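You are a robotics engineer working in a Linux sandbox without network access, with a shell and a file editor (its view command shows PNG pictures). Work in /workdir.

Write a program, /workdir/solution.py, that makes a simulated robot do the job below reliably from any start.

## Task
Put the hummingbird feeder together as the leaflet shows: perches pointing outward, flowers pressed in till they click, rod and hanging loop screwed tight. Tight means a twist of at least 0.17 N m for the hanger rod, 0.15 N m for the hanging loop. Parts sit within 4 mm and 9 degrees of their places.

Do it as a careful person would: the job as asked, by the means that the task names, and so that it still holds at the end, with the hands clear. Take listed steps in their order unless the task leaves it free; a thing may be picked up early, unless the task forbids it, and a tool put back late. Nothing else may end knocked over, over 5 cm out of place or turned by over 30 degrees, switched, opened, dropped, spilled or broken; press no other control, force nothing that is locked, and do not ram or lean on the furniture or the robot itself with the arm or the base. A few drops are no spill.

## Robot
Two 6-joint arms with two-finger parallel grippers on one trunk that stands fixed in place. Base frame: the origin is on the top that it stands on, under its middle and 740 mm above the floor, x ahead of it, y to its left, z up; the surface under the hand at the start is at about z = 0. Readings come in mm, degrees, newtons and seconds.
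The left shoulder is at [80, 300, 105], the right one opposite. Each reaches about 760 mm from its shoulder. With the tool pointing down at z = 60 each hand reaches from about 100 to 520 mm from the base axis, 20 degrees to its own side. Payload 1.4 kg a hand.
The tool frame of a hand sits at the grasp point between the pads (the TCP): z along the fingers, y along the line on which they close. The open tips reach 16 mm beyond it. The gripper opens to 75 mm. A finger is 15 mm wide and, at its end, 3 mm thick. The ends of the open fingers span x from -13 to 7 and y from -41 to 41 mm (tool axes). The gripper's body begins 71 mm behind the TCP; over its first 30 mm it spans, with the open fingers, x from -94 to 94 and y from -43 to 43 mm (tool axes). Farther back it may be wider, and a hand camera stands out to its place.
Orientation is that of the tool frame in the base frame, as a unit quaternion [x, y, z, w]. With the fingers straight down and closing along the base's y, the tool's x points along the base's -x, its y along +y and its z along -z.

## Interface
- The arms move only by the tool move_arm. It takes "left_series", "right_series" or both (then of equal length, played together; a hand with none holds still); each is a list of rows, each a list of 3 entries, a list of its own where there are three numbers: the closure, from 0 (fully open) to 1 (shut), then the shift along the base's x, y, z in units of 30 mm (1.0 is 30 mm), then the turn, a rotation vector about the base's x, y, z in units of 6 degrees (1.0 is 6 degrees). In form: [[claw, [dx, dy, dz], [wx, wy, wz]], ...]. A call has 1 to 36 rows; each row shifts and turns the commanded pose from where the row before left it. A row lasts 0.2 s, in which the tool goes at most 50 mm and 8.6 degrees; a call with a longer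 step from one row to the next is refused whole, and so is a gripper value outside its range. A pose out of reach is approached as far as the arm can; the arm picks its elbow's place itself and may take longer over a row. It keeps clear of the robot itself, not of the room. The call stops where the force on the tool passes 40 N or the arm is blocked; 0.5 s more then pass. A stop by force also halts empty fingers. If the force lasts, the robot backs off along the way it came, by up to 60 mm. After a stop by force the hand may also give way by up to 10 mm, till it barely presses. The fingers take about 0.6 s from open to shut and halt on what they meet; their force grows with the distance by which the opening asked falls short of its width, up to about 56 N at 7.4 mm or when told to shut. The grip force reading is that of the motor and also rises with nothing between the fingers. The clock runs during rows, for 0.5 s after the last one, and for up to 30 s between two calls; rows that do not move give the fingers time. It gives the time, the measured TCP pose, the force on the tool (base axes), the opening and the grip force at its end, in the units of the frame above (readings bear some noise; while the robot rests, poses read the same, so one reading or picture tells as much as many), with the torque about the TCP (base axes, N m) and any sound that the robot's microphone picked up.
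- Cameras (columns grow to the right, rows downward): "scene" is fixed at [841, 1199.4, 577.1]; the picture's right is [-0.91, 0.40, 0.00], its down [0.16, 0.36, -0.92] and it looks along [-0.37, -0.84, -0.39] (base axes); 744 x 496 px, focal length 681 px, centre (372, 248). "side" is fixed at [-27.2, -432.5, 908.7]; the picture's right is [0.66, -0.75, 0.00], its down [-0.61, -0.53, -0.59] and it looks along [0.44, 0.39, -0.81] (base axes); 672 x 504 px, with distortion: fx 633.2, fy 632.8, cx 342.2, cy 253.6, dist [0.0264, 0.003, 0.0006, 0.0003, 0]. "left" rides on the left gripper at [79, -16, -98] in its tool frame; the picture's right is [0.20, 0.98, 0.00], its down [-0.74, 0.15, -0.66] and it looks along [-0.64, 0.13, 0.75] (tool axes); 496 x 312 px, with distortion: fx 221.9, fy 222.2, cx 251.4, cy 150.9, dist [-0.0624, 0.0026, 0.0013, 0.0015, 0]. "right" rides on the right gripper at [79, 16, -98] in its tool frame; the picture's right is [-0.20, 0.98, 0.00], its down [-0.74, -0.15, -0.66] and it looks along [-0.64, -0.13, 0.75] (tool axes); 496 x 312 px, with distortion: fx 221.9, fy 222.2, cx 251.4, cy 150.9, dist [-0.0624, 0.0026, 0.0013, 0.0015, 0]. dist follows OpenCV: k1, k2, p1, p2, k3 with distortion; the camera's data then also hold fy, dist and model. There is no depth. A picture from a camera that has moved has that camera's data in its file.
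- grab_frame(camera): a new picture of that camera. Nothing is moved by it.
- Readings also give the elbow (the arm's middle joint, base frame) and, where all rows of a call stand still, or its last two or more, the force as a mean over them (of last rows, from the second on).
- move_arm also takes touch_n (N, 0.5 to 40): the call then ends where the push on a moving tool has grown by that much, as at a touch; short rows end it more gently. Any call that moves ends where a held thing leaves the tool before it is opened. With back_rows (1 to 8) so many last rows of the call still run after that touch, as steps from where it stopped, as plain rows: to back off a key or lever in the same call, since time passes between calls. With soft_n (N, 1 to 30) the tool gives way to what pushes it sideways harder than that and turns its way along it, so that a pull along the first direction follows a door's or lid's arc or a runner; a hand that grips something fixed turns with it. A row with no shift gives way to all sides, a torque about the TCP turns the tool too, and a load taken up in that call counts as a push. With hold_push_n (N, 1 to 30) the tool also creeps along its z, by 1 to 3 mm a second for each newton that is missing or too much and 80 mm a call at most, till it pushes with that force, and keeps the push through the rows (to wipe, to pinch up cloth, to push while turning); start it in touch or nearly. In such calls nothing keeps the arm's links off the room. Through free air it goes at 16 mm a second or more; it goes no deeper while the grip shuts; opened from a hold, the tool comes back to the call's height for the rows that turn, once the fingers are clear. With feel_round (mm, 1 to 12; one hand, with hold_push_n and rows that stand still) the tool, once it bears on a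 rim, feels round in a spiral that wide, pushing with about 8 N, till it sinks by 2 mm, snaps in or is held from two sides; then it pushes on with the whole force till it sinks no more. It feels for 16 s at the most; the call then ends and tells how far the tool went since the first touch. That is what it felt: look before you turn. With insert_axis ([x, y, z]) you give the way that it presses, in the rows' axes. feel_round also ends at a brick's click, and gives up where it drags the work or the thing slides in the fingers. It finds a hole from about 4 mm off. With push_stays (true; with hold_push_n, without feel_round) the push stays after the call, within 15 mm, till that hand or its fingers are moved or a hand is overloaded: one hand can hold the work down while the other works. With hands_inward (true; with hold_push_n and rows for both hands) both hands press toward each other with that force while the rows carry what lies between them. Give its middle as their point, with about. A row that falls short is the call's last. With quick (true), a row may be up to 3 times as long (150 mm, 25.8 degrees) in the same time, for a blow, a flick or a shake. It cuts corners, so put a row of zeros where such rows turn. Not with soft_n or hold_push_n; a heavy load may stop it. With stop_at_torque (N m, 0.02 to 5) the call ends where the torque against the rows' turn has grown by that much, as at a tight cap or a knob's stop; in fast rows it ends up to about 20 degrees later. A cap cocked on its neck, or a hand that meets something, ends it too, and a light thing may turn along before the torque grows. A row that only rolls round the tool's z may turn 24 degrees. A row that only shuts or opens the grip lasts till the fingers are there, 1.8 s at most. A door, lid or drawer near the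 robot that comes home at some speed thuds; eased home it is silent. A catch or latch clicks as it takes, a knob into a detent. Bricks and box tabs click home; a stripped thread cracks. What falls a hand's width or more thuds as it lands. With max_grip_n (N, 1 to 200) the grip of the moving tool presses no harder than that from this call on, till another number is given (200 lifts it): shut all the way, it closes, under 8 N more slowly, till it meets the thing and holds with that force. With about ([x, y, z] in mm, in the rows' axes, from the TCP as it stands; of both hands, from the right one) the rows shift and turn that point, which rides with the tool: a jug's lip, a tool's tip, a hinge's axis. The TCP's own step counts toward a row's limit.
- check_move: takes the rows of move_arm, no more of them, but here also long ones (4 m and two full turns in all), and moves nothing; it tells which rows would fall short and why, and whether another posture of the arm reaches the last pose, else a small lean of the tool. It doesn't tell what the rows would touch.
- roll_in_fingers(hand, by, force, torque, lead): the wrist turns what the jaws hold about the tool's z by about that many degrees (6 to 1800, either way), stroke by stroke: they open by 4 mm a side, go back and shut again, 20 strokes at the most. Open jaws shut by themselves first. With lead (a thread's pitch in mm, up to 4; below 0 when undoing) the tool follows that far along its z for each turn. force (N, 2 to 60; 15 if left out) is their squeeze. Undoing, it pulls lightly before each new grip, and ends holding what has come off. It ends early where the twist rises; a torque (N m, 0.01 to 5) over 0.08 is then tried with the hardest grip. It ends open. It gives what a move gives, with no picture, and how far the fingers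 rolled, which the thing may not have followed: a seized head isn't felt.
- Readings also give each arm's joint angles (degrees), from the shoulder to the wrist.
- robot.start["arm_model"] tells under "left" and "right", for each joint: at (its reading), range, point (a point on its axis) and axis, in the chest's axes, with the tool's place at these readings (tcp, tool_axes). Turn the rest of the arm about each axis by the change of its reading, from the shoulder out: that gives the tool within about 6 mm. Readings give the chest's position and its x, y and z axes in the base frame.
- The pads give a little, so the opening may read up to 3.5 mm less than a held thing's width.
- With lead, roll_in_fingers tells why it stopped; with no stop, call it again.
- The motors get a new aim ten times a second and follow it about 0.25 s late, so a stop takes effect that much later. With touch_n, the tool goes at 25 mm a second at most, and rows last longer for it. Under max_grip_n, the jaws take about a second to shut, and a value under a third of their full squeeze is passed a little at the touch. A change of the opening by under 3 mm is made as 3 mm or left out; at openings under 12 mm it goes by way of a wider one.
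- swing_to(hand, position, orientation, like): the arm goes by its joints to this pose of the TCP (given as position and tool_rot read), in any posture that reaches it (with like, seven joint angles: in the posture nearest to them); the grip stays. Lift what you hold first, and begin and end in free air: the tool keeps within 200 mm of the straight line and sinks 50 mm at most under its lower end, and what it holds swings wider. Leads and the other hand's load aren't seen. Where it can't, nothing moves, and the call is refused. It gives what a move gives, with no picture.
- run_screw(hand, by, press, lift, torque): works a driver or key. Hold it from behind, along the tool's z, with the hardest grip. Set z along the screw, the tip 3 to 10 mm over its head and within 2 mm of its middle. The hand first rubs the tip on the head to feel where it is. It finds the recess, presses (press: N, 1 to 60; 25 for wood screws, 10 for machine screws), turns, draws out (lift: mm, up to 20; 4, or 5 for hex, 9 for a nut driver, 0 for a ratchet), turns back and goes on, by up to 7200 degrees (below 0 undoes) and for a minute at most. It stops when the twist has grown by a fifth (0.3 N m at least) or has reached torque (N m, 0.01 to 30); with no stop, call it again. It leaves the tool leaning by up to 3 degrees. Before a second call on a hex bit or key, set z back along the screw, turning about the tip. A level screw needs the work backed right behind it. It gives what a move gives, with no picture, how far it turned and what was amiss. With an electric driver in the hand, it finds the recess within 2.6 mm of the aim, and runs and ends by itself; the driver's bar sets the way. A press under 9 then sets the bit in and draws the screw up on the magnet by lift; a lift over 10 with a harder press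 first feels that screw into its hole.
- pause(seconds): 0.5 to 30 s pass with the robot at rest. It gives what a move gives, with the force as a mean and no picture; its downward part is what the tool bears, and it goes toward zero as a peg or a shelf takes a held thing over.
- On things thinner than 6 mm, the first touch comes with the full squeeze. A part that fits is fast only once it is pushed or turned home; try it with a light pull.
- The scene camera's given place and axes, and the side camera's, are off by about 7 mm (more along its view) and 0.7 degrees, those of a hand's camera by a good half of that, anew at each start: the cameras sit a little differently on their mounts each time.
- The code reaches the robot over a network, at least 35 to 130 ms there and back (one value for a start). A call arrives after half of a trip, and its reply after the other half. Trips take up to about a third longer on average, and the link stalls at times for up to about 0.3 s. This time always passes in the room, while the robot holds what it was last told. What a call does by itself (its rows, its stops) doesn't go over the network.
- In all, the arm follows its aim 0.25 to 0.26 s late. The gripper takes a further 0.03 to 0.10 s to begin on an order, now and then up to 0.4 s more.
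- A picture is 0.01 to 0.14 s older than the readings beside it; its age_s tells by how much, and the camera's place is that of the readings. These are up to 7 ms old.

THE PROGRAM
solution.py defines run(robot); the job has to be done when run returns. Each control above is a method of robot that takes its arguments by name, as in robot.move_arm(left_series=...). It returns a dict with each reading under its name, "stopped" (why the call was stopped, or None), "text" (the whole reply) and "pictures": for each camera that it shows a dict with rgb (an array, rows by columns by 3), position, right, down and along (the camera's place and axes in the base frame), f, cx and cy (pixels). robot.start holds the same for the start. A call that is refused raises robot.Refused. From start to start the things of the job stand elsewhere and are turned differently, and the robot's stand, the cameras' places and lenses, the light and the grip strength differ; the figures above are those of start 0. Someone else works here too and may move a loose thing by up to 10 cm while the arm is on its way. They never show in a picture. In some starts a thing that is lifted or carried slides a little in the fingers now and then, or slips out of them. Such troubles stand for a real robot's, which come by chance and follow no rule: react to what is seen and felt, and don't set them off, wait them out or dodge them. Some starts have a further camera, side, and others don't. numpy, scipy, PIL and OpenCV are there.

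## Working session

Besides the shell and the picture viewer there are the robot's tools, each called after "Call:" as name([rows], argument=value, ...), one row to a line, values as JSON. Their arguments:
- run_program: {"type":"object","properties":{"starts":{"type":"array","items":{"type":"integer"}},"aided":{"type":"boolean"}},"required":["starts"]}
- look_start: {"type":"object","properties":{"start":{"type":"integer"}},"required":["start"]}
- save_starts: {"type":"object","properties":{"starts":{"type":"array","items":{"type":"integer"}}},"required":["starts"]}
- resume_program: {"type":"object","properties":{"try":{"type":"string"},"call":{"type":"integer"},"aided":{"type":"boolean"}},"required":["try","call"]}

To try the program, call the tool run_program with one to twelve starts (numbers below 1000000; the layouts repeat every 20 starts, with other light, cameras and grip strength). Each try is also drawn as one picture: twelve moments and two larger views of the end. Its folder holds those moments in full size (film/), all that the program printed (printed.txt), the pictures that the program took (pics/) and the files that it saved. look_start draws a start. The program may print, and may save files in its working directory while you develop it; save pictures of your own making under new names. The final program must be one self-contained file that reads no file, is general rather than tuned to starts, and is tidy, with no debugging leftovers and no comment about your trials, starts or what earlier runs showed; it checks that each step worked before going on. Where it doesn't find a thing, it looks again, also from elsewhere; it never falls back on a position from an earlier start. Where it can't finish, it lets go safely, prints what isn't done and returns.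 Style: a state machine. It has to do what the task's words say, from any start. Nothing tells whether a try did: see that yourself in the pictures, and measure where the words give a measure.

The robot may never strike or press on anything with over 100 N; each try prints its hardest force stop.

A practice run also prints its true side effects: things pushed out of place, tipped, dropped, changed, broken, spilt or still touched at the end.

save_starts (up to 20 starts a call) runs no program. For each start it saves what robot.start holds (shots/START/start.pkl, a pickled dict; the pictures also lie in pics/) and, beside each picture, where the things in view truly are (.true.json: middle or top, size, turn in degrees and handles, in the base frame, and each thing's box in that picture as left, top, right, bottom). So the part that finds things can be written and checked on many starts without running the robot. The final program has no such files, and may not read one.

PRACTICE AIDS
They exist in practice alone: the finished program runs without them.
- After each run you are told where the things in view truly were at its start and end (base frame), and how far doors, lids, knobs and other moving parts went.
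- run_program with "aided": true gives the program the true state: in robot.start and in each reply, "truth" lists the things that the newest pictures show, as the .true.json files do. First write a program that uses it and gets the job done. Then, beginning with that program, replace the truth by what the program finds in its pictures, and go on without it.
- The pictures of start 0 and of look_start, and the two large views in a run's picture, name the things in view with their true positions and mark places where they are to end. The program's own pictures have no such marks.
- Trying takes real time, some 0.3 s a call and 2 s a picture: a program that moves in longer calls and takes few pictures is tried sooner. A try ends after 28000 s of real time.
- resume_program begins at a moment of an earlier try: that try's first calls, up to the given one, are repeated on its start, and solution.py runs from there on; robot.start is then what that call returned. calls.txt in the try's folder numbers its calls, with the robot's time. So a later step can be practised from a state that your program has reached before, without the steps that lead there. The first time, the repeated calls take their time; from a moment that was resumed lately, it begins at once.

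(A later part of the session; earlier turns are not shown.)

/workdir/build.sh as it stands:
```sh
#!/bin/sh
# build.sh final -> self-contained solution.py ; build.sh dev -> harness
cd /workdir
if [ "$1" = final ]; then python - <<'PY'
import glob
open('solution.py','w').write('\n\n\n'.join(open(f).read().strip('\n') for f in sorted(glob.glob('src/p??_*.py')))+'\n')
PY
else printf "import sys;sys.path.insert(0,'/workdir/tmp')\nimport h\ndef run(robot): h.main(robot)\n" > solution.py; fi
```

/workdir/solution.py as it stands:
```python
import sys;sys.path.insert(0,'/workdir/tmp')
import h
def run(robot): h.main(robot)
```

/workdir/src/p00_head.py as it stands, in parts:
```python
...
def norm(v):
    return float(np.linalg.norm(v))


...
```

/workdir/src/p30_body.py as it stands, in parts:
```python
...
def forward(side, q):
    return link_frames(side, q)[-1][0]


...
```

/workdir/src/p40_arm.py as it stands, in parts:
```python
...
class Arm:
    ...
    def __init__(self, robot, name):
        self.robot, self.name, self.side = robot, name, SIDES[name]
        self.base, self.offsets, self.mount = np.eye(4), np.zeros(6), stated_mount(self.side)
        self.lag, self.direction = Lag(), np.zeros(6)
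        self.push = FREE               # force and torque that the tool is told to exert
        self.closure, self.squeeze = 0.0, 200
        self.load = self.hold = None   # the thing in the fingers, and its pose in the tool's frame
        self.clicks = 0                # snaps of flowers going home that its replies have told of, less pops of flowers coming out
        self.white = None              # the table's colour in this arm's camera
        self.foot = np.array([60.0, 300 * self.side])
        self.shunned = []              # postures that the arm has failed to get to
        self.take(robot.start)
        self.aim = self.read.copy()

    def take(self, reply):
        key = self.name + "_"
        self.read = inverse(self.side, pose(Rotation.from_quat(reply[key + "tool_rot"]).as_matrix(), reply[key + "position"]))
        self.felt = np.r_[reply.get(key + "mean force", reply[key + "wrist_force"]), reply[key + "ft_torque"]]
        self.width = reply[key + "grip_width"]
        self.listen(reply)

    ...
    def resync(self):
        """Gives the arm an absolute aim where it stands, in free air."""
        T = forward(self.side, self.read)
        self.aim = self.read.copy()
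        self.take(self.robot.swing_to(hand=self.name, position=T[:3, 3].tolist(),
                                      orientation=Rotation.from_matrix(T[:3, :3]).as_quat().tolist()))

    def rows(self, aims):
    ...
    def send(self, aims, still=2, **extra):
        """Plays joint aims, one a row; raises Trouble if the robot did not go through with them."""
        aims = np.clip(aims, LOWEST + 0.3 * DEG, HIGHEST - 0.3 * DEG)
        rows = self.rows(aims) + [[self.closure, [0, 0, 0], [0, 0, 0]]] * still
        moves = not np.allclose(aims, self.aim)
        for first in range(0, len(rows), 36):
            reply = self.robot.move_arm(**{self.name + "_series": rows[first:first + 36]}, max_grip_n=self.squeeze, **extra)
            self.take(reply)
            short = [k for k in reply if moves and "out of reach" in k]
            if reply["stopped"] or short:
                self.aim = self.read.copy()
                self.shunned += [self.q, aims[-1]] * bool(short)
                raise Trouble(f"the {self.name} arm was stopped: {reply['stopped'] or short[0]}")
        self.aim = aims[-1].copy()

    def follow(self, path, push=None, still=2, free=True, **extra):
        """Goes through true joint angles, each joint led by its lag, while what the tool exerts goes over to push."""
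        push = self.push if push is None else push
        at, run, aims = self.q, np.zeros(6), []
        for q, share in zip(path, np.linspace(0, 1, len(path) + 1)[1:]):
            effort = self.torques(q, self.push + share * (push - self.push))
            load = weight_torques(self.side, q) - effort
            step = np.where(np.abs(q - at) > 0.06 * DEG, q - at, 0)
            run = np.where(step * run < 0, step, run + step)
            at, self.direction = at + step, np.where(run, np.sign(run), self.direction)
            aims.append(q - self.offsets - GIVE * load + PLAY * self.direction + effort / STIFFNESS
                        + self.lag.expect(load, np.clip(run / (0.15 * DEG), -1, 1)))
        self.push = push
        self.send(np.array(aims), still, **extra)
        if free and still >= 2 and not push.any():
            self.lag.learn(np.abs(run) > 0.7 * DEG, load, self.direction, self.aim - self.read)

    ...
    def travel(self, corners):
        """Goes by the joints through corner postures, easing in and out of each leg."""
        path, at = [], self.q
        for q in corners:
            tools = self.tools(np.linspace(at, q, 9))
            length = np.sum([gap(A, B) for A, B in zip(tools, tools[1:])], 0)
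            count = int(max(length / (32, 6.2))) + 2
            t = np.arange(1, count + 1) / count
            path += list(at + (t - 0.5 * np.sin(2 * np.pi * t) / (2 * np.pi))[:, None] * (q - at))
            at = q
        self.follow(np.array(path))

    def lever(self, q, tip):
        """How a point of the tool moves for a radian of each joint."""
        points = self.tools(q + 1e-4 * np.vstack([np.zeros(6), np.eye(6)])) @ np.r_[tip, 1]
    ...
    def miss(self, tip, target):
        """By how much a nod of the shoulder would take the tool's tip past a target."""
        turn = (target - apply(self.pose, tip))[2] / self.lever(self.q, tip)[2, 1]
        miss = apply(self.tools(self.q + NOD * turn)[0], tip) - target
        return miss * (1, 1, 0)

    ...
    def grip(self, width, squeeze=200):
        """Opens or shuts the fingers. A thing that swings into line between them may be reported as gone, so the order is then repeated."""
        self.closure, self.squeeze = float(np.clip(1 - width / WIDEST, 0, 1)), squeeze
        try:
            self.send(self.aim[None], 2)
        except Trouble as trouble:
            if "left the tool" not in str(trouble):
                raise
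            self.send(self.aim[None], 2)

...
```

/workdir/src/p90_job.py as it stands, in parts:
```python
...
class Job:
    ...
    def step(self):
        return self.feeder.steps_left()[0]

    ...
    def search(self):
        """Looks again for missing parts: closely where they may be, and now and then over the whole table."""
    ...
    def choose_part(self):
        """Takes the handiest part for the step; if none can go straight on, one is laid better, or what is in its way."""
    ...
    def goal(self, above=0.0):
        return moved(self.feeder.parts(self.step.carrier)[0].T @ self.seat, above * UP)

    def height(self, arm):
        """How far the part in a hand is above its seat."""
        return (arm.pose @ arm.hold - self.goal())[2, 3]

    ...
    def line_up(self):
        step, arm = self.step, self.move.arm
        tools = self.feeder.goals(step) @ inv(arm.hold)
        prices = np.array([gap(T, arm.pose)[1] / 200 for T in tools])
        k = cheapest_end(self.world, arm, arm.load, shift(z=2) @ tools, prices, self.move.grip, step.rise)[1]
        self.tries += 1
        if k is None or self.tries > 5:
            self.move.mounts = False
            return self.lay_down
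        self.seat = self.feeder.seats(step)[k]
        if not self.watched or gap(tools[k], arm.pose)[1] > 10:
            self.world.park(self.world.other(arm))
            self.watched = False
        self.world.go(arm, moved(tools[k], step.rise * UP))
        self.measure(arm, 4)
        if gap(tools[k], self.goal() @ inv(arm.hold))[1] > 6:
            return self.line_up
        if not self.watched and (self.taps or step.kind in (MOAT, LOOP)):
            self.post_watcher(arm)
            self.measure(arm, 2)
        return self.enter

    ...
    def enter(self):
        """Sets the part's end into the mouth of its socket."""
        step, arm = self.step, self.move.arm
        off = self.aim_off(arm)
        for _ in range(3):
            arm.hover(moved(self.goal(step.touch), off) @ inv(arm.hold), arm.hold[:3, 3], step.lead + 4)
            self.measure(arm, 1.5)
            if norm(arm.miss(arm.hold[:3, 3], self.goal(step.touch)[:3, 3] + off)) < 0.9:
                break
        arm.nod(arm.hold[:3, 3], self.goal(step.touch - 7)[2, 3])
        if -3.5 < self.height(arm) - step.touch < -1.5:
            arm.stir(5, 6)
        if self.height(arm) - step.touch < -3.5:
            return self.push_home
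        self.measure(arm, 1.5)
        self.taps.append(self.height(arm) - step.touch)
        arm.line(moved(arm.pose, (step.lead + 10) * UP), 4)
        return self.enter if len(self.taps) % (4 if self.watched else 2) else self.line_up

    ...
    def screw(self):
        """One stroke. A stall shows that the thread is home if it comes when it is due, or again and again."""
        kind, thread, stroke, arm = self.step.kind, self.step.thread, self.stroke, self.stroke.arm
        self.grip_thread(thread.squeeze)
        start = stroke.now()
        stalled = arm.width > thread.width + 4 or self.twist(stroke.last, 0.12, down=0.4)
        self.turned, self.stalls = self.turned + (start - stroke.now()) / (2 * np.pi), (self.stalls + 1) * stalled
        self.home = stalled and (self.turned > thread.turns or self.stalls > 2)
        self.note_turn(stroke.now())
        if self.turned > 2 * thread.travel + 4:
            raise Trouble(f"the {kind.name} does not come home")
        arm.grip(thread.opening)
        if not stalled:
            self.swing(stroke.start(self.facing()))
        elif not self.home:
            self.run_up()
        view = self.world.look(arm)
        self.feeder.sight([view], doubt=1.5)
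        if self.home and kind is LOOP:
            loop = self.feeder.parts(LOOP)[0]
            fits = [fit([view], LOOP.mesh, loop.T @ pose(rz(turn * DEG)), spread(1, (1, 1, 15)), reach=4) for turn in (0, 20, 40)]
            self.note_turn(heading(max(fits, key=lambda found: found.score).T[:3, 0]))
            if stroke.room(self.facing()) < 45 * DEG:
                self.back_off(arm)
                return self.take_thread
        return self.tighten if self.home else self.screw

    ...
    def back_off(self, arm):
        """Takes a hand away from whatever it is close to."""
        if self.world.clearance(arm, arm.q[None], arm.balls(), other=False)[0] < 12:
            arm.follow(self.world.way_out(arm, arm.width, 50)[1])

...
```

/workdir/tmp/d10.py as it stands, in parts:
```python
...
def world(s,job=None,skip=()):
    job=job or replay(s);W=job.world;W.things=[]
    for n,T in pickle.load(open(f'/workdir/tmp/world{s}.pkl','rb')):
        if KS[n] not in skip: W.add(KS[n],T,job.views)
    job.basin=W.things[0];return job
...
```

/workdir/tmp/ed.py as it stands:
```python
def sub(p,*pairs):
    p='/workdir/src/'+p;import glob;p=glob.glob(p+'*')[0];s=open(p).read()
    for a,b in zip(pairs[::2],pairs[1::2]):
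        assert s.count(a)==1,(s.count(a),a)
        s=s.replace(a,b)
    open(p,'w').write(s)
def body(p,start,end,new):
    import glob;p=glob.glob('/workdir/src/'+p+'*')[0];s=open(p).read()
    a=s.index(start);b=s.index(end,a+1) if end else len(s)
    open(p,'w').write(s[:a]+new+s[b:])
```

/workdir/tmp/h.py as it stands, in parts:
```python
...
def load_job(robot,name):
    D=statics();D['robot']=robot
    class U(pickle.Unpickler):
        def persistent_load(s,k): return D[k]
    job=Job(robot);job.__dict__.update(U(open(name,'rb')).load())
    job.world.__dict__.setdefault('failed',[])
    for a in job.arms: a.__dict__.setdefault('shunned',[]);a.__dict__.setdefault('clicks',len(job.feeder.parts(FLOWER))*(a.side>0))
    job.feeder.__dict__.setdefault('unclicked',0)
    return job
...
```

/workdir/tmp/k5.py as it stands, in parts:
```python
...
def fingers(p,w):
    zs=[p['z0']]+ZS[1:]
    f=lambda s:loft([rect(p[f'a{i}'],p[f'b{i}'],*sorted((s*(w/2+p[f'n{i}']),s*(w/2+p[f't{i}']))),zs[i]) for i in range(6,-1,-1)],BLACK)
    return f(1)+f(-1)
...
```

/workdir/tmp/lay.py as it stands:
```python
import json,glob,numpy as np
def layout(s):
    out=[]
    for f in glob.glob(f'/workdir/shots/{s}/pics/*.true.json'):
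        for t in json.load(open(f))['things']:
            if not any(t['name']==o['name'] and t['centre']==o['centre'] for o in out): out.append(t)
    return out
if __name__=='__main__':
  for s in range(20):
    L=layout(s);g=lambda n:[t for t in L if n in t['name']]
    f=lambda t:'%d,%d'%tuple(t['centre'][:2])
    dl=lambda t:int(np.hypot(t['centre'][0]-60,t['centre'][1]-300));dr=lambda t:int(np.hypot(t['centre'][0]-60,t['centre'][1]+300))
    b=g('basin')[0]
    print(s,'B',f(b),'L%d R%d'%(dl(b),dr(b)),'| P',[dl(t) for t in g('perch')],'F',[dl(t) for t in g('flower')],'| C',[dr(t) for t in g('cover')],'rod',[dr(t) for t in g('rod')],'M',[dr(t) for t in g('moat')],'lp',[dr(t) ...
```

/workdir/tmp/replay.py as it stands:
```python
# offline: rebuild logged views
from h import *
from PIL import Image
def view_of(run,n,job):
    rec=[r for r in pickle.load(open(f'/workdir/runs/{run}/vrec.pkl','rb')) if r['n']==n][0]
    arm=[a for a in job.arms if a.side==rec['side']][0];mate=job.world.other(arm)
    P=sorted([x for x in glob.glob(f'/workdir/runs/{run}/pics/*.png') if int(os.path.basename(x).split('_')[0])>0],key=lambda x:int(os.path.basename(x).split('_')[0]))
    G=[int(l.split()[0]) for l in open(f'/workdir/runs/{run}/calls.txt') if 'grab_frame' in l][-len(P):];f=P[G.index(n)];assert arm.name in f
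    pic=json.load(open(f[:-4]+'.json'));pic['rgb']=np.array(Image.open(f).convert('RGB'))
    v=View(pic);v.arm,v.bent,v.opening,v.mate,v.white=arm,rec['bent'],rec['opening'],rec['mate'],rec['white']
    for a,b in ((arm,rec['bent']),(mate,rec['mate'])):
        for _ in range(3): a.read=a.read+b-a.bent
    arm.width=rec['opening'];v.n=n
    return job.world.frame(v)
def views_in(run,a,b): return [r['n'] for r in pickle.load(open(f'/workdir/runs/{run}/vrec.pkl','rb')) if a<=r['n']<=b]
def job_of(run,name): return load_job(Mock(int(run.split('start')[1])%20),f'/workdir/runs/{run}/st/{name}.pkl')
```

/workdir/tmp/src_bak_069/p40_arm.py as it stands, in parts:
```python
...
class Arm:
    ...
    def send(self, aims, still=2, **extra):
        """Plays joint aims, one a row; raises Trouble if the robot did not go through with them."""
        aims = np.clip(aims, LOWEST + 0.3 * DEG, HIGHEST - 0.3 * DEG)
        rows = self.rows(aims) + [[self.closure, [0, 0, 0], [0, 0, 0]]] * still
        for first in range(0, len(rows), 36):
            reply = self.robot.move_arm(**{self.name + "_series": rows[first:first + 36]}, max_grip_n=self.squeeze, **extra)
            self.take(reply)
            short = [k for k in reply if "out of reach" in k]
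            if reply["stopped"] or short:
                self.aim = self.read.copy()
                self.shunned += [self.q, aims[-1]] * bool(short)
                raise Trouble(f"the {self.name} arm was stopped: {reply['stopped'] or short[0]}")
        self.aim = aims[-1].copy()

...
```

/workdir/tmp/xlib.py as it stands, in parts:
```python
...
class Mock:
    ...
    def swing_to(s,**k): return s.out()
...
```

```bash
cd /workdir && for r in runs/072_*; do echo == $r; grep -n -B1 -A1 "SHORT" $r/log.txt | cut -c1-150; grep -n "^   line err" $r/log.txt | awk '{print}' | python -c "
import sys,re,numpy as np
print(' '.join('%s:%.0f'%(l.split(':')[0],np.linalg.norm(np.array(re.search(r'\[([^\]]*)\]',l)[1].split(),float))) for l in sys.stdin)[:700])"; done; sed -n '/^grasp call 484/,+14p' runs/072_start341/log.txt | cut -c1-160
```

```text
== runs/072_start341
340-   press 5 F [-0.7  0.9  4.6] 
341:  SHORT ([242.4, 21.8, 65.1], [36.8, 14.4, 0.0, 110.9, 56.8, 63.5, 89.8])
342-   grip 54 -> 53.9 g 0.0
--
586-   press 5 F [ 0.9 -0.3  4.4] 
587:  SHORT ([293.4, -28.1, 65.7], [55.6, 18.0, 0.0, 97.7, 41.1, 93.4, 3.2])
588-   grip 54 -> 53.6 g 0.0
17:1 19:3 21:2 25:4 38:1 40:1 42:1 61:1 78:3 93:2 95:1 97:1 114:2 129:2 131:1 133:2 155:1 157:1 159:3 163:1 180:1 182:2 184:3 202:1 217:1 219:1 221:3 225:2 242:2 244:2 246:1 259:4 274:2 276:0 278:2 291:3 306:1 308:1 310:1 335:1 354:5 356:6 359:3 377:1 399:4 445:4 465:2 485:1 494:8 496:8 517:8 519:8 522:7 540:6 557:4 582:2 600:2 602:3 605:3 625:2 642:2 644:4 647:4 660:1 671:3 885:3 887:2 890:1 919:0 934:1 936:4 939:1 943:3 960:2 962:1 964:1 991:4 1009:1 1026:2
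== runs/072_start342
17:1 19:1 21:2 25:4 38:3 40:1 42:2 55:0 70:2 72:2 75:1 92:2 112:1 114:1 116:1 134:0 149:2 151:3 153:2 157:2 174:2 176:2 178:2 191:3 206:1 208:1 210:1 227:2 242:3 244:3 246:3 261:1 278:3 280:3 283:1 298:2 316:0 318:1 320:2 325:2 342:1 344:1 346:1 366:1 383:1 385:2 387:1 407:2 430:1 439:1 441:2 443:5 464:1 475:3 729:9 731:4 733:8 778:1 798:3 800:3 802:4 824:1 841:1 896:4
== runs/072_start344
21:2 23:1 25:3 29:5 42:2 44:0 46:2 75:2 77:1 79:1 92:3 107:3 109:1 111:2 128:0 143:3 145:4 148:3 161:1 176:0 178:1 180:1 184:1 201:1 203:2 205:1 224:1 242:0 263:2 278:1 280:2 283:1 296:1 311:1 313:3 316:2 336:2 357:1 366:2 368:2 370:3 385:2 402:2 404:2 407:2 435:2 454:2 471:3 473:2 475:1 484:2 501:0 503:1 505:1 520:2 538:1 540:3 543:1 560:0 571:2 871:4 873:4 875:4 911:1 926:3 945:3 947:4 950:4 972:1 989:2 1044:2
== runs/072_start345
482-   press 5 F [ 2.7 -1.   7.3] 
483:  SHORT ([381.5, 21.2, 59.7], [31.6, 28.4, 0.0, 86.2, 60.9, 80.9, 100.7])
484-   grip 46 -> 46.4 g 0.1
47:2 49:1 51:3 55:5 68:1 70:1 72:1 85:3 100:2 102:1 104:2 117:1 132:1 134:1 136:1 155:2 167:2 182:3 184:3 186:2 190:4 207:3 209:3 211:1 215:3 232:1 234:1 236:3 249:3 264:3 266:4 269:4 290:2 305:3 307:2 309:4 324:2 344:1 353:2 355:2 357:3 372:2 392:2 401:3 403:2 405:2 425:1 445:2 454:6 456:5 458:4 478:1 496:3 498:2 500:5 513:1 524:3 892:2 894:2 896:4 925:1 940:2 942:3 944:3 948:2 965:7 967:7 970:4 975:6 992:7 994:9 997:4 1002:5 1019:8 1021:7 1024:7 1029:2 1046:4 1048:3 1050:2 1055:5 1072:7 1074:8 1077:1 1082:5 1099:9 1101:7 1104:4 1109:5 1126:8 1128:9 1131:1 1136:4 1153:8 1155:8 1158:2 1163:11 1180:3 1182:4 1185:4 1222:1 1237:3 1254:11 1256:11 1259:6 1264:7 1281:7 1283:10 1286:3 1295:3
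== runs/072_start346
21:1 23:1 25:3 29:4 42:1 44:1 46:2 65:3 73:1 88:1 90:2 93:1 110:1 125:2 127:1 129:1 147:2 162:2 164:2 166:2 170:0 187:1 189:1 191:1 208:1 223:1 225:1 227:2 240:2 255:1 257:1 259:0 279:1 296:1 298:2 301:2 326:1 344:1 346:2 349:1 374:1 391:1 393:1 395:3 415:3 433:2 435:1 437:4 450:1 461:2 684:6 686:7 689:2 711:1 726:6 728:5 731:6 753:1 770:3 825:3
== runs/072_start349
17:1 19:1 21:6 25:5 38:3 40:2 42:1 59:2 74:3 76:2 78:2 99:1 114:4 116:2 118:2 135:1 150:3 152:3 154:4 158:4 175:1 177:1 179:2 192:1 207:3 209:3 211:1 228:1 243:0 245:2 247:2 262:2 279:4 281:4 283:4 298:2 316:3 318:4 321:1 341:1 358:10 360:4 363:0 378:2 398:3 407:3 409:1 411:3 426:1 434:1 445:3 821:3 823:3 825:5 854:2 869:4 871:4 893:4 895:5 898:6 903:2 920:1 922:3 925:4 975:0 997:2
grasp call 484 t 1034
   grip 42 -> 42.0 g 0.0
   line err [-0.9 -5.6  5.6] F [ 4.6 -2.2  0.5] 
    fit flower v[487, 484] s 0.89 seen 428 d [-3.5 -0.2  2.8 -0.5  1.   0.1]
   line err [ 0.6 -5.4  6.4] F [ 4.3 -2.5  0.1] 
   nod to 20.6 at 27.8 F [-3.   1.8 -0.6] 
   grip 0 -> 0.0 g 43.3
  TROUBLE the fingers did not close on the flower as they should
recover call 490 t 1044
   press -0.0 F [-3.8  1.9 -1.1] 
   grip 12 -> 11.9 g 0.1
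   press -0.0 F [0.2 0.5 0.2] 
stand_back call 495 t 1051
   grip 75 -> 75.1 g 0.1
   grip 75 -> 75.1 g 0.0
```

```bash
cd /workdir/tmp && cat > e1.py <<'E'
from ed import *
sub('p40',
'''        self.take(robot.start)
        self.aim = self.read.copy()
''','''        self.take(robot.start)
        self.aim, self.adrift = self.read.copy(), True   # the commanded joint angles, and whether they are only guessed
''',
'''        self.width = reply[key + "grip_width"]
''','''        self.width, self.posture = reply[key + "grip_width"], list(reply[key + "joint angles"])
''',
'''        """Gives the arm an absolute aim where it stands, in free air."""
        T = forward(self.side, self.read)
        self.aim = self.read.copy()
        self.take(self.robot.swing_to(hand=self.name, position=T[:3, 3].tolist(),
                                      orientation=Rotation.from_matrix(T[:3, :3]).as_quat().tolist()))
''','''        """Rows only add to the robot's aim, and a stop changes that. So, in free air, it is given afresh as a whole."""
        if self.adrift:
            T, self.adrift = forward(self.side, self.aim), False
            self.take(self.robot.swing_to(hand=self.name, position=T[:3, 3].tolist(), like=self.posture,
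                                          orientation=Rotation.from_matrix(T[:3, :3]).as_quat().tolist()))
''',
'''            short = [k for k in reply if moves and "out of reach" in k]
            if reply["stopped"] or short:
                self.aim = self.read.copy()
                self.shunned += [self.q, aims[-1]] * bool(short)
''','''            short = [k for k in reply if "out of reach" in k]
            if reply["stopped"] or short:
                self.aim, self.adrift = self.read.copy(), True
                self.shunned += [self.q, aims[-1]] * bool(short and moves)
''',
'''        if free and still >= 2 and not push.any():
''','''        if free and still >= 2 and not push.any() and not self.adrift:
''',
'''        self.follow(np.array(path))

''','''        self.follow(np.array(path))
        self.resync()

''',
'''        """Opens or shuts the fingers. A thing that swings into line between them may be reported as gone, so the order is then repeated."""''',
'''        """Opens or shuts the fingers. If the call ends early because the hand or the thing in it shifts, the order is repeated."""''',
'''            if "left the tool" not in str(trouble):
''','''            if "left the tool" not in str(trouble) and "out of reach" not in str(trouble):
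''')
sub('p90',
'''        if k is None or self.tries > 5:
            self.move.mounts = False
''','''        if k is None or self.tries > 5:
            self.world.failed.append(arm.load.T @ self.move.tool)
            self.move.mounts = False
''',
'''            if norm(arm.miss(arm.hold[:3, 3], self.goal(step.touch)[:3, 3] + off)) < 0.9:
''','''            if norm(arm.miss(arm.hold[:3, 3], self.goal(step.touch)[:3, 3] + off)) < 0.9 or self.height(arm) < step.touch + 0.5:
''',
'''                self.back_off(arm)
            arm.resync()
''','''                self.back_off(arm)
            arm.resync()
''')
E
python e1.py; grep -n "failed" ../src/p??_*.py; grep -n "class Mock" -A28 xlib.py; grep -c "hover miss" ../runs/0[567]*/log.txt | tail -1; python - <<'E'
import glob,re,numpy as np
# heights after hover+measure, by kind
T={'perch':16.9,'cover':17.5,'flower':10.6,'rod':8.3,'moat':32,'loop':8.2};H={k:[] for k in T}
for f in glob.glob('/workdir/runs/0[5-7]*/log.txt'):
    st=k=None;hv=0
    for l in open(f):
        w=l.split()
        if not w: continue
        if w[0]=='plan': k=w[1]
        elif l[0]!=' ' and len(w)>2 and w[1]=='call': st=w[0]
        elif w[0]=='hover': hv=1
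        elif w[0]=='rel' and st=='enter' and hv and k in T: hv=0;H[k].append(float(re.search(r'\[([^\]]*)\]',l)[1].split()[2])-T[k])
for k,v in H.items(): print(k,len(v),np.percentile(v,[1,5,25,50,95]).round(1))
E
```

```text
../src/p40_arm.py:51:        self.shunned = []              # postures that the arm has failed to get to
../src/p50_world.py:83:        self.failed = []   # tool poses at which a part could not be taken
../src/p80_plan.py:88:    """A surcharge on tool poses like one that has failed; after two such failures they are ruled out."""
../src/p80_plan.py:90:    for T in world.failed:
../src/p90_job.py:248:            world.failed = []
../src/p90_job.py:256:        self.world.failed.append(thing.T @ self.move.tool)
../src/p90_job.py:399:            self.world.failed.append(arm.load.T @ self.move.tool)
../src/p90_job.py:525:        self.world.failed = []
127:class Mock:
128-    """kinematic stand-in for planner tests"""
129-    class Refused(Exception): pass
130-    def __init__(s,n):
131-        s.start=pickle.load(open(f'/workdir/shots/{n}/start.pkl','rb'));s.r=dict(s.start);s.r['stopped']=None;s.r['clock']=0.
132-        s.T={h:pose(Rotation.from_quat(s.r[h+'_tool_rot']).as_matrix(),s.r[h+'_position']) for h in SIDES}
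133-    def out(s):
134-        for h,T in s.T.items(): s.r[h+'_position']=T[:3,3].tolist();s.r[h+'_tool_rot']=Rotation.from_matrix(T[:3,:3]).as_quat().tolist()
135-        return dict(s.r)
136-    def swing_to(s,**k): return s.out()
137-    def grab_frame(s,camera): return s.out()
138-    def move_arm(s,left_series=(),right_series=(),**k):
139-        for h,rows in (('left',left_series),('right',right_series)):
140-            for g,d,w in rows:
141-                T=s.T[h];s.T[h]=pose(rotation(np.array(w)*6*DEG)@T[:3,:3],T[:3,3]+np.array(d)*30);s.r[h+'_grip_width']=75*(1-g);s.r['clock']+=.2
142-        s.r['clock']+=.6;return s.out()
143-
144-def taps2(robot,arm,ref,place,touch,half=None,n=5,extra=None,name=None):
145-    for k in range(n):
146-        goal=moved(ref.T@place,[0,0,touch]);tip=arm.hold[:3,3]
147-        arm.hover(goal@inv(arm.hold),tip)
148-        rel=both(robot,arm,ref,place,'h%d'%k,half=half,extra=extra,name=name)
149-        arm.nod(tip,goal[2,3]-4.5)
150-        rel=both(robot,arm,ref,place,k,up=True,half=half,extra=extra,name=name)
151-        if rel[2,3]<touch-1.8: break
152-    return ref.T@place
153-def arc(arm,T,axis_pt,a0,a1,dz=0,step=8.):
154-    n=int(abs(a1-a0)/step)+1
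155-    return arm.reach(np.array([moved(turned(T,rz((a0+(a1-a0)*(k+1)/n)*DEG),axis_pt),[0,0,dz*(k+1)/n]) for k in range(n)]))
../runs/072_start349/log.txt:22
perch 500 [-0.2  1.5  3.1  4.   5.8]
cover 86 [17.2 17.4 18.5 19.5 21.3]
flower 344 [-0.2  1.8  3.4  4.3  6.7]
rod 88 [-0.1  1.3  2.7  3.3  5.1]
moat 96 [-0.7  0.2  2.6  4.1  6.1]
loop 131 [-0.1  0.3  2.1  3.   5.3]
```

```bash
cd /workdir/tmp && python - <<'E'
from ed import *
sub('p50','# tool poses at which a part could not be taken','# tool poses at which a part was taken in vain')
s=open('h.py').read()
s=s.replace("a.__dict__.setdefault('shunned',[]);","a.__dict__.setdefault('shunned',[]);a.__dict__.setdefault('adrift',False);")
open('h.py','w').write(s)
E
python -c "
from replay import *
job=job_of('072_start345','801_choose_part');print(job.choose_part().__name__,job.move.cost)
a=job.arms[0];a.take(job.robot.start);a.adrift=True;a.resync();print(a.posture,a.adrift)
" && cd .. && ./build.sh dev && rm -rf tmp/src_bak_073 && cp -r src tmp/src_bak_073
```

```text
approach 7.243201043907366
[0.6, 25.2, 0.0, 76.4, 79.2, 89.3, 0.8] False
```

Call:
run_program(starts=[365,347,348,350,351,352], aided=true)

```text
start 365: the program ran to its end; ended at 2108 s after 1015 calls; force stops 1, the hardest at 40 N; side effects: none; picture: runs/073_start365/film.png
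truly, at the start (base frame, mm): feeder basin middle [413.0, 41.0, 34.0], turned -87.0 degrees; feeder cover middle [196.0, -75.0, 10.0], turned 156.0 degrees; bird perch middle [173.0, 216.0, 6.0], turned -86.0 degrees; bird perch middle [487.0, 278.0, 6.0], turned 153.0 degrees; bird perch middle [255.0, 100.0, 6.0], turned 28.0 degrees; bird perch middle [304.0, 228.0, 15.0], turned 17.0 degrees; ant moat middle [429.0, -136.0, 10.0], turned -144.0 degrees; feeding flower middle [231.0, 169.0, 11.0], turned 93.0 degrees; feeding flower middle [434.0, 438.0, 11.0], turned 146.0 degrees; feeding flower middle [278.0, 337.0, 11.0], turned 141.0 degrees; feeding flower middle [275.0, 401.0, 11.0], turned 22.0 degrees; hanger rod middle [470.0, -210.0, 66.0], turned -90.0 degrees; hanging loop middle [402.0, -362.0, 8.0], turned 140.0 degrees; leaflet middle [668.0, 95.0, 133.0], turned -95.0 degrees
truly, at the end (base frame, mm): feeder basin middle [338.0, 21.0, 34.0], turned -103.0 degrees; feeder cover middle [337.0, 20.0, 44.0], turned 167.0 degrees; bird perch middle [315.0, -77.0, 24.0], turned -103.0 degrees; bird perch middle [240.0, 43.0, 24.0], turned 167.0 degrees; bird perch middle [435.0, -1.0, 24.0], turned -13.0 degrees; bird perch middle [359.0, 119.0, 24.0], turned 77.0 degrees; ant moat middle [338.0, 21.0, 139.0], turned -135.0 degrees; feeding flower middle [288.0, 31.0, 40.0], turned 88.0 degrees; feeding flower middle [326.0, -28.0, 40.0], turned -138.0 degrees; feeding flower middle [386.0, 10.0, 40.0], turned -70.0 degrees; feeding flower middle [348.0, 69.0, 40.0], turned 3.0 degrees; hanger rod middle [338.0, 21.0, 107.0], turned -91.0 degrees; hanging loop middle [338.0, 21.0, 174.0], turned 77.0 degrees
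perch 1 is on
perch 2 is on
perch 3 is on
perch 4 is on
cover 1 is on
flower 1 is on
grasp: the flower is not as it was seen
flower 2 is on
flower 3 is on
push_home: the right arm was stopped: stopped in row 5 (right hand): the force on the tool passed its limit at 40 N (the readings are from after the stop); the commanded pose is now the measured one
flower 4 is on
rod 1 is on
rod is tight, at about 0.37 N m
moat 1 is on
loop 1 is on
loop is tight, at about 0.45 N m
the feeder is together

start 347: the program ran to its end; ended at 1687 s after 771 calls; force stops 0; side effects: none; picture: runs/073_start347/film.png
truly, at the start (base frame, mm): feeder basin middle [229.0, 106.0, 34.0], turned -77.0 degrees; feeder cover middle [242.0, -192.0, 10.0], turned -103.0 degrees; bird perch middle [197.0, 482.0, 6.0], turned -45.0 degrees; bird perch middle [305.0, 435.0, 14.0], turned 36.0 degrees; bird perch middle [199.0, 349.0, 6.0], turned -47.0 degrees; bird perch middle [532.0, 353.0, 6.0], turned 47.0 degrees; ant moat middle [519.0, -274.0, 10.0], turned 115.0 degrees; feeding flower middle [513.0, 491.0, 11.0], turned -102.0 degrees; feeding flower middle [363.0, 538.0, 11.0], turned 62.0 degrees; feeding flower middle [385.0, 159.0, 11.0], turned 6.0 degrees; feeding flower middle [496.0, 239.0, 11.0], turned 144.0 degrees; hanger rod middle [470.0, -110.0, 66.0], turned -90.0 degrees; hanging loop middle [425.0, -279.0, 8.0], turned 1.0 degrees; leaflet middle [644.0, 66.0, 133.0], turned -90.0 degrees
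truly, at the end (base frame, mm): feeder basin middle [249.0, 20.0, 34.0], turned -49.0 degrees; feeder cover middle [249.0, 20.0, 44.0], turned -50.0 degrees; bird perch middle [325.0, 86.0, 24.0], turned 41.0 degrees; bird perch middle [183.0, 95.0, 24.0], turned 131.0 degrees; bird perch middle [316.0, -55.0, 24.0], turned -49.0 degrees; bird perch middle [174.0, -46.0, 24.0], turned -139.0 degrees; ant moat middle [250.0, 21.0, 139.0], turned 152.0 degrees; feeding flower middle [281.0, -18.0, 40.0], turned -137.0 degrees; feeding flower middle [287.0, 52.0, 40.0], turned -8.0 degrees; feeding flower middle [217.0, 58.0, 40.0], turned 10.0 degrees; feeding flower middle [211.0, -12.0, 40.0], turned 140.0 degrees; hanger rod middle [249.0, 20.0, 107.0], turned -113.0 degrees; hanging loop middle [249.0, 20.0, 174.0], turned 179.0 degrees
perch 1 is on
perch 2 is on
perch 3 is on
perch 4 is on
cover 1 is on
flower 1 is on
flower 2 is on
flower 3 is on
flower 4 is on
rod 1 is on
rod is tight, at about 0.41 N m
moat 1 is on
loop 1 is on
loop is tight, at about 0.32 N m
the feeder is together

start 348: the program ran to its end; ended at 1803 s after 853 calls; force stops 0; side effects: none; picture: runs/073_start348/film.png
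truly, at the start (base frame, mm): feeder basin middle [312.0, 68.0, 34.0], turned -101.0 degrees; feeder cover middle [224.0, -230.0, 10.0], turned 126.0 degrees; bird perch middle [454.0, 269.0, 12.0], turned 91.0 degrees; bird perch middle [291.0, 238.0, 6.0], turned -132.0 degrees; bird perch middle [503.0, 353.0, 6.0], turned 143.0 degrees; bird perch middle [530.0, 527.0, 6.0], turned 15.0 degrees; ant moat middle [427.0, -197.0, 17.0], turned -11.0 degrees; feeding flower middle [357.0, 573.0, 11.0], turned 13.0 degrees; feeding flower middle [474.0, 413.0, 11.0], turned -131.0 degrees; feeding flower middle [499.0, 123.0, 11.0], turned -33.0 degrees; feeding flower middle [247.0, 432.0, 11.0], turned 10.0 degrees; hanger rod middle [470.0, -110.0, 66.0], turned -90.0 degrees; hanging loop middle [464.0, -294.0, 8.0], turned 105.0 degrees
truly, at the end (base frame, mm): feeder basin middle [258.0, 15.0, 34.0], turned -147.0 degrees; feeder cover middle [258.0, 15.0, 44.0], turned -147.0 degrees; bird perch middle [203.0, 99.0, 24.0], turned 123.0 degrees; bird perch middle [174.0, -40.0, 24.0], turned -147.0 degrees; bird perch middle [342.0, 70.0, 24.0], turned 33.0 degrees; bird perch middle [313.0, -69.0, 24.0], turned -57.0 degrees; ant moat middle [258.0, 14.0, 139.0], turned -72.0 degrees; feeding flower middle [285.0, -27.0, 40.0], turned 117.0 degrees; feeding flower middle [300.0, 42.0, 40.0], turned -141.0 degrees; feeding flower middle [216.0, -12.0, 40.0], turned -72.0 degrees; feeding flower middle [231.0, 57.0, 40.0], turned -13.0 degrees; hanger rod middle [258.0, 15.0, 107.0], turned -83.0 degrees; hanging loop middle [258.0, 15.0, 174.0], turned -177.0 degrees
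perch 1 is on
perch 2 is on
perch 3 is on
perch 4 is on
cover 1 is on
flower 1 is on
approach: the flower is not as it was seen
flower 2 is on
flower 3 is on
flower 4 is on
rod 1 is on
rod is tight, at about 0.42 N m
moat 1 is on
loop 1 is on
loop is tight, at about 0.40 N m
the feeder is together

start 350: the program ran to its end; ended at 1603 s after 789 calls; force stops 0; side effects: none; picture: runs/073_start350/film.png
truly, at the start (base frame, mm): feeder basin middle [400.0, 0.0, 34.0], turned -90.0 degrees; feeder cover middle [266.0, -252.0, 10.0], turned -28.0 degrees; bird perch middle [424.0, 482.0, 6.0], turned -80.0 degrees; bird perch middle [298.0, 140.0, 6.0], turned -153.0 degrees; bird perch middle [148.0, 24.0, 6.0], turned 132.0 degrees; bird perch middle [235.0, -107.0, 6.0], turned 165.0 degrees; ant moat middle [540.0, -313.0, 10.0], turned -147.0 degrees; feeding flower middle [435.0, 421.0, 10.0], turned 77.0 degrees; feeding flower middle [477.0, 146.0, 11.0], turned 59.0 degrees; feeding flower middle [500.0, 214.0, 11.0], turned 106.0 degrees; feeding flower middle [527.0, 53.0, 11.0], turned 16.0 degrees; hanger rod middle [470.0, -210.0, 66.0], turned -90.0 degrees; hanging loop middle [421.0, -408.0, 8.0], turned 174.0 degrees; leaflet middle [672.0, -31.0, 133.0], turned -90.0 degrees
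truly, at the end (base frame, mm): feeder basin middle [269.0, 11.0, 34.0], turned -60.0 degrees; feeder cover middle [269.0, 11.0, 44.0], turned 28.0 degrees; bird perch middle [319.0, -76.0, 24.0], turned -60.0 degrees; bird perch middle [357.0, 60.0, 24.0], turned 30.0 degrees; bird perch middle [182.0, -38.0, 24.0], turned -150.0 degrees; bird perch middle [220.0, 98.0, 24.0], turned 120.0 degrees; ant moat middle [270.0, 11.0, 139.0], turned -111.0 degrees; feeding flower middle [225.0, -12.0, 40.0], turned -2.0 degrees; feeding flower middle [246.0, 55.0, 40.0], turned 56.0 degrees; feeding flower middle [313.0, 35.0, 40.0], turned 97.0 degrees; feeding flower middle [293.0, -33.0, 40.0], turned -1.0 degrees; hanger rod middle [269.0, 11.0, 107.0], turned -78.0 degrees; hanging loop middle [270.0, 11.0, 174.0], turned 54.0 degrees
perch 1 is on
perch 2 is on
perch 3 is on
perch 4 is on
cover 1 is on
flower 1 is on
flower 2 is on
flower 3 is on
flower 4 is on
rod 1 is on
rod is tight, at about 0.35 N m
moat 1 is on
loop 1 is on
loop is tight, at about 0.42 N m
the feeder is together

start 351: the program ran to its end; ended at 1772 s after 843 calls; force stops 0; side effects: none; picture: runs/073_start351/film.png
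truly, at the start (base frame, mm): feeder basin middle [291.0, -22.0, 34.0], turned 92.0 degrees; feeder cover middle [244.0, -241.0, 10.0], turned -83.0 degrees; bird perch middle [442.0, 220.0, 6.0], turned -63.0 degrees; bird perch middle [162.0, 115.0, 6.0], turned -81.0 degrees; bird perch middle [527.0, 326.0, 6.0], turned 79.0 degrees; bird perch middle [160.0, 299.0, 6.0], turned 98.0 degrees; ant moat middle [393.0, -447.0, 10.0], turned 80.0 degrees; feeding flower middle [363.0, 419.0, 11.0], turned -165.0 degrees; feeding flower middle [383.0, 374.0, 10.0], turned 164.0 degrees; feeding flower middle [264.0, 338.0, 10.0], turned 81.0 degrees; feeding flower middle [240.0, 153.0, 11.0], turned 47.0 degrees; hanger rod middle [420.0, -260.0, 66.0], turned -90.0 degrees; hanging loop middle [449.0, -321.0, 14.0], turned -33.0 degrees; leaflet middle [588.0, 52.0, 133.0], turned -88.0 degrees
truly, at the end (base frame, mm): feeder basin middle [290.0, -23.0, 34.0], turned 91.0 degrees; feeder cover middle [290.0, -23.0, 44.0], turned -87.0 degrees; bird perch middle [390.0, -21.0, 24.0], turned 1.0 degrees; bird perch middle [292.0, -123.0, 24.0], turned -89.0 degrees; bird perch middle [288.0, 78.0, 24.0], turned 91.0 degrees; bird perch middle [190.0, -24.0, 24.0], turned -179.0 degrees; ant moat middle [290.0, -23.0, 139.0], turned 141.0 degrees; feeding flower middle [240.0, -25.0, 40.0], turned 160.0 degrees; feeding flower middle [292.0, -72.0, 40.0], turned 87.0 degrees; feeding flower middle [340.0, -20.0, 40.0], turned 140.0 degrees; feeding flower middle [287.0, 27.0, 40.0], turned 44.0 degrees; hanger rod middle [290.0, -23.0, 107.0], turned -99.0 degrees; hanging loop middle [291.0, -22.0, 174.0], turned 48.0 degrees
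perch 1 is on
perch 2 is on
lay_down: no free way for the left arm
perch 3 is on
perch 4 is on
cover 1 is on
flower 1 is on
flower 2 is on
flower 3 is on
flower 4 is on
approach: the rod is not as it was seen
rod 1 is on
rod is tight, at about 0.48 N m
moat 1 is on
loop 1 is on
loop is tight, at about 0.40 N m
the feeder is together

start 352: the program ran to its end; ended at 1779 s after 852 calls; force stops 0; side effects: none; picture: runs/073_start352/film.png
truly, at the start (base frame, mm): feeder basin middle [349.0, 189.0, 34.0], turned 115.0 degrees; feeder cover middle [164.0, -61.0, 10.0], turned -148.0 degrees; bird perch middle [247.0, 454.0, 12.0], turned -40.0 degrees; bird perch middle [283.0, 629.0, 6.0], turned 46.0 degrees; bird perch middle [287.0, 359.0, 15.0], turned 0.0 degrees; bird perch middle [156.0, 195.0, 6.0], turned 165.0 degrees; ant moat middle [500.0, -134.0, 10.0], turned 101.0 degrees; feeding flower middle [206.0, 360.0, 11.0], turned -70.0 degrees; feeding flower middle [467.0, 387.0, 11.0], turned 121.0 degrees; feeding flower middle [455.0, 546.0, 11.0], turned 113.0 degrees; feeding flower middle [408.0, 390.0, 11.0], turned -66.0 degrees; hanger rod middle [420.0, -60.0, 66.0], turned -90.0 degrees; hanging loop middle [407.0, -150.0, 19.0], turned -34.0 degrees; leaflet middle [620.0, 158.0, 133.0], turned -87.0 degrees
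truly, at the end (base frame, mm): feeder basin middle [305.0, 48.0, 34.0], turned 83.0 degrees; feeder cover middle [305.0, 48.0, 44.0], turned -96.0 degrees; bird perch middle [317.0, 148.0, 24.0], turned 83.0 degrees; bird perch middle [294.0, -52.0, 24.0], turned -97.0 degrees; bird perch middle [404.0, 37.0, 24.0], turned -7.0 degrees; bird perch middle [205.0, 59.0, 24.0], turned 173.0 degrees; ant moat middle [305.0, 48.0, 139.0], turned 112.0 degrees; feeding flower middle [310.0, 98.0, 40.0], turned -92.0 degrees; feeding flower middle [255.0, 53.0, 40.0], turned 108.0 degrees; feeding flower middle [355.0, 44.0, 40.0], turned 91.0 degrees; feeding flower middle [300.0, -1.0, 40.0], turned -135.0 degrees; hanger rod middle [305.0, 48.0, 107.0], turned -108.0 degrees; hanging loop middle [305.0, 48.0, 174.0], turned 50.0 degrees
approach: the basin is not as it was seen
perch 1 is on
perch 2 is on
perch 3 is on
perch 4 is on
cover 1 is on
flower 1 is on
flower 2 is on
flower 3 is on
flower 4 is on
rod 1 is on
rod is tight, at about 0.45 N m
moat 1 is on
loop 1 is on
loop is tight, at about 0.41 N m
the feeder is together
```

```bash
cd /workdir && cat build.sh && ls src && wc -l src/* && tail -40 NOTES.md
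```

```text
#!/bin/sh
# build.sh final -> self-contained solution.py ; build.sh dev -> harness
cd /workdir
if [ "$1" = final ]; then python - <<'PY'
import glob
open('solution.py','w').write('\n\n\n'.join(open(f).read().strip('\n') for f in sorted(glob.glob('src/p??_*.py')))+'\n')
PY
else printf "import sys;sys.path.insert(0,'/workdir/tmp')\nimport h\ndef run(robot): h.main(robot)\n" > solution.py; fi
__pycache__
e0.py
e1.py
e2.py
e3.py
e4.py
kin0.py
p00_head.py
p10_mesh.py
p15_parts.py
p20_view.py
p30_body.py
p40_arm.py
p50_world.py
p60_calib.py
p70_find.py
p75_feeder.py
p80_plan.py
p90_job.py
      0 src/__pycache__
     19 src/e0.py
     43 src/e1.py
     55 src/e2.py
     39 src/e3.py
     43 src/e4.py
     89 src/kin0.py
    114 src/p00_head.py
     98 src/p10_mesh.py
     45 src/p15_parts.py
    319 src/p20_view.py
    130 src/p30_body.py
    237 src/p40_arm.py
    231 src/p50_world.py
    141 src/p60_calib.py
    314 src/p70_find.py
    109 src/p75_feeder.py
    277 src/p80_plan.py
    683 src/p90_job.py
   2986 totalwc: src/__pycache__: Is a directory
```

```bash
cd /workdir && python tmp/brief.py 073_start365 | tail -80
```

```text
== 073_start365

70 basin l lay w14 c7.8 t14/14:
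91 perch l mount w13.3 c2.4 t14/22: Lhh[15.2]~9.5 p3=1.7
120 perch l mount w13.3 c2.7 t28/8: Lh[8.6] p3=1.2
141 perch l mount w13.3 c2.9 t21/13: Lhhh[14.9]~15.2h[15.4]~8.9 p3=1.3
177 perch l lay w8 c38.6 t45/56: S
204 perch l mount w13.3 c3.7 t27/7: Lh[9.2] p3=3.2
227 cover l mount w33.5 c1.3 t14/15: Lhh[10.7] p3=1.3
254 flower l mount w30 c1.3 t7/7: Lh[3.8] p3=2.0 p9=1.9 <snap> p16=1.0 p5=5.5]
279 flower l mount w30 c1.3 t7/7: !!(the flower is not as it was seen @282) R S
297 flower l mount w30 c1.3 t7/7: Lh[4.4] p3=2.0 p9=1.7 <snap> p16=0.9 p5=5.1]
326 flower l mount w30 c1.7 t7/7: Lhh[3.5] p3=2.8 p9=2.6 <snap> p16=2.0 p5=4.6]
359 flower l lay w8 c51.8 t37/58: S
387 flower l lay w30 c33.5 t13/25: S
413 flower r mount w30 c2.2 t17/22: Lhh[5.0] p3=5.4 p9=5.2 p16=6.0 !!(the right arm was stopped: stopped in row 5 (right hand): the force on the tool passed its @433) R L S
459 flower r mount w30 c1.8 t14/15: Lhh[3.0] p3=2.7 <snap> p9=1.7 p5=3.4]
486 rod r mount w5.5 c2.3 t22/22: Lh[3.5] p3=0.5 Tssssssssssssssssssssssssssssssssssssssssssssssssssssssss| 169:-0.03 165:0.05 160:0.31 155:0.33 149:0.32 142:0.24 136:0.25 {rod-basin 23 loop-rod 219 basin -102} T 170:-0.04 164:0.02 160:0.43 154:0.41 148:0.38 141:0.26 135:0.18 {rod-basin 22 loop-rod 220 basin -102}
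828 moat r mount w49.4 c2.5 t22/22: LWh[24.4] p3=-0.5
857 loop r lay w19.7 c14.9 t7/9: S
883 loop l mount w19.7 c7.2 t41/59: L S
911 loop l mount w19.7 c7.4 t43/59: LWh[3.3] p3=3.6~2.9 Tsssssss| T 110:-0.08 104:0.03 99:0.26 93:0.36 88:0.40 82:0.42 76:0.51 {rod-basin 12 loop-rod 168 basin -103} I end call 1015 t 2108 cpu 90 wall 2585 mem 484
```

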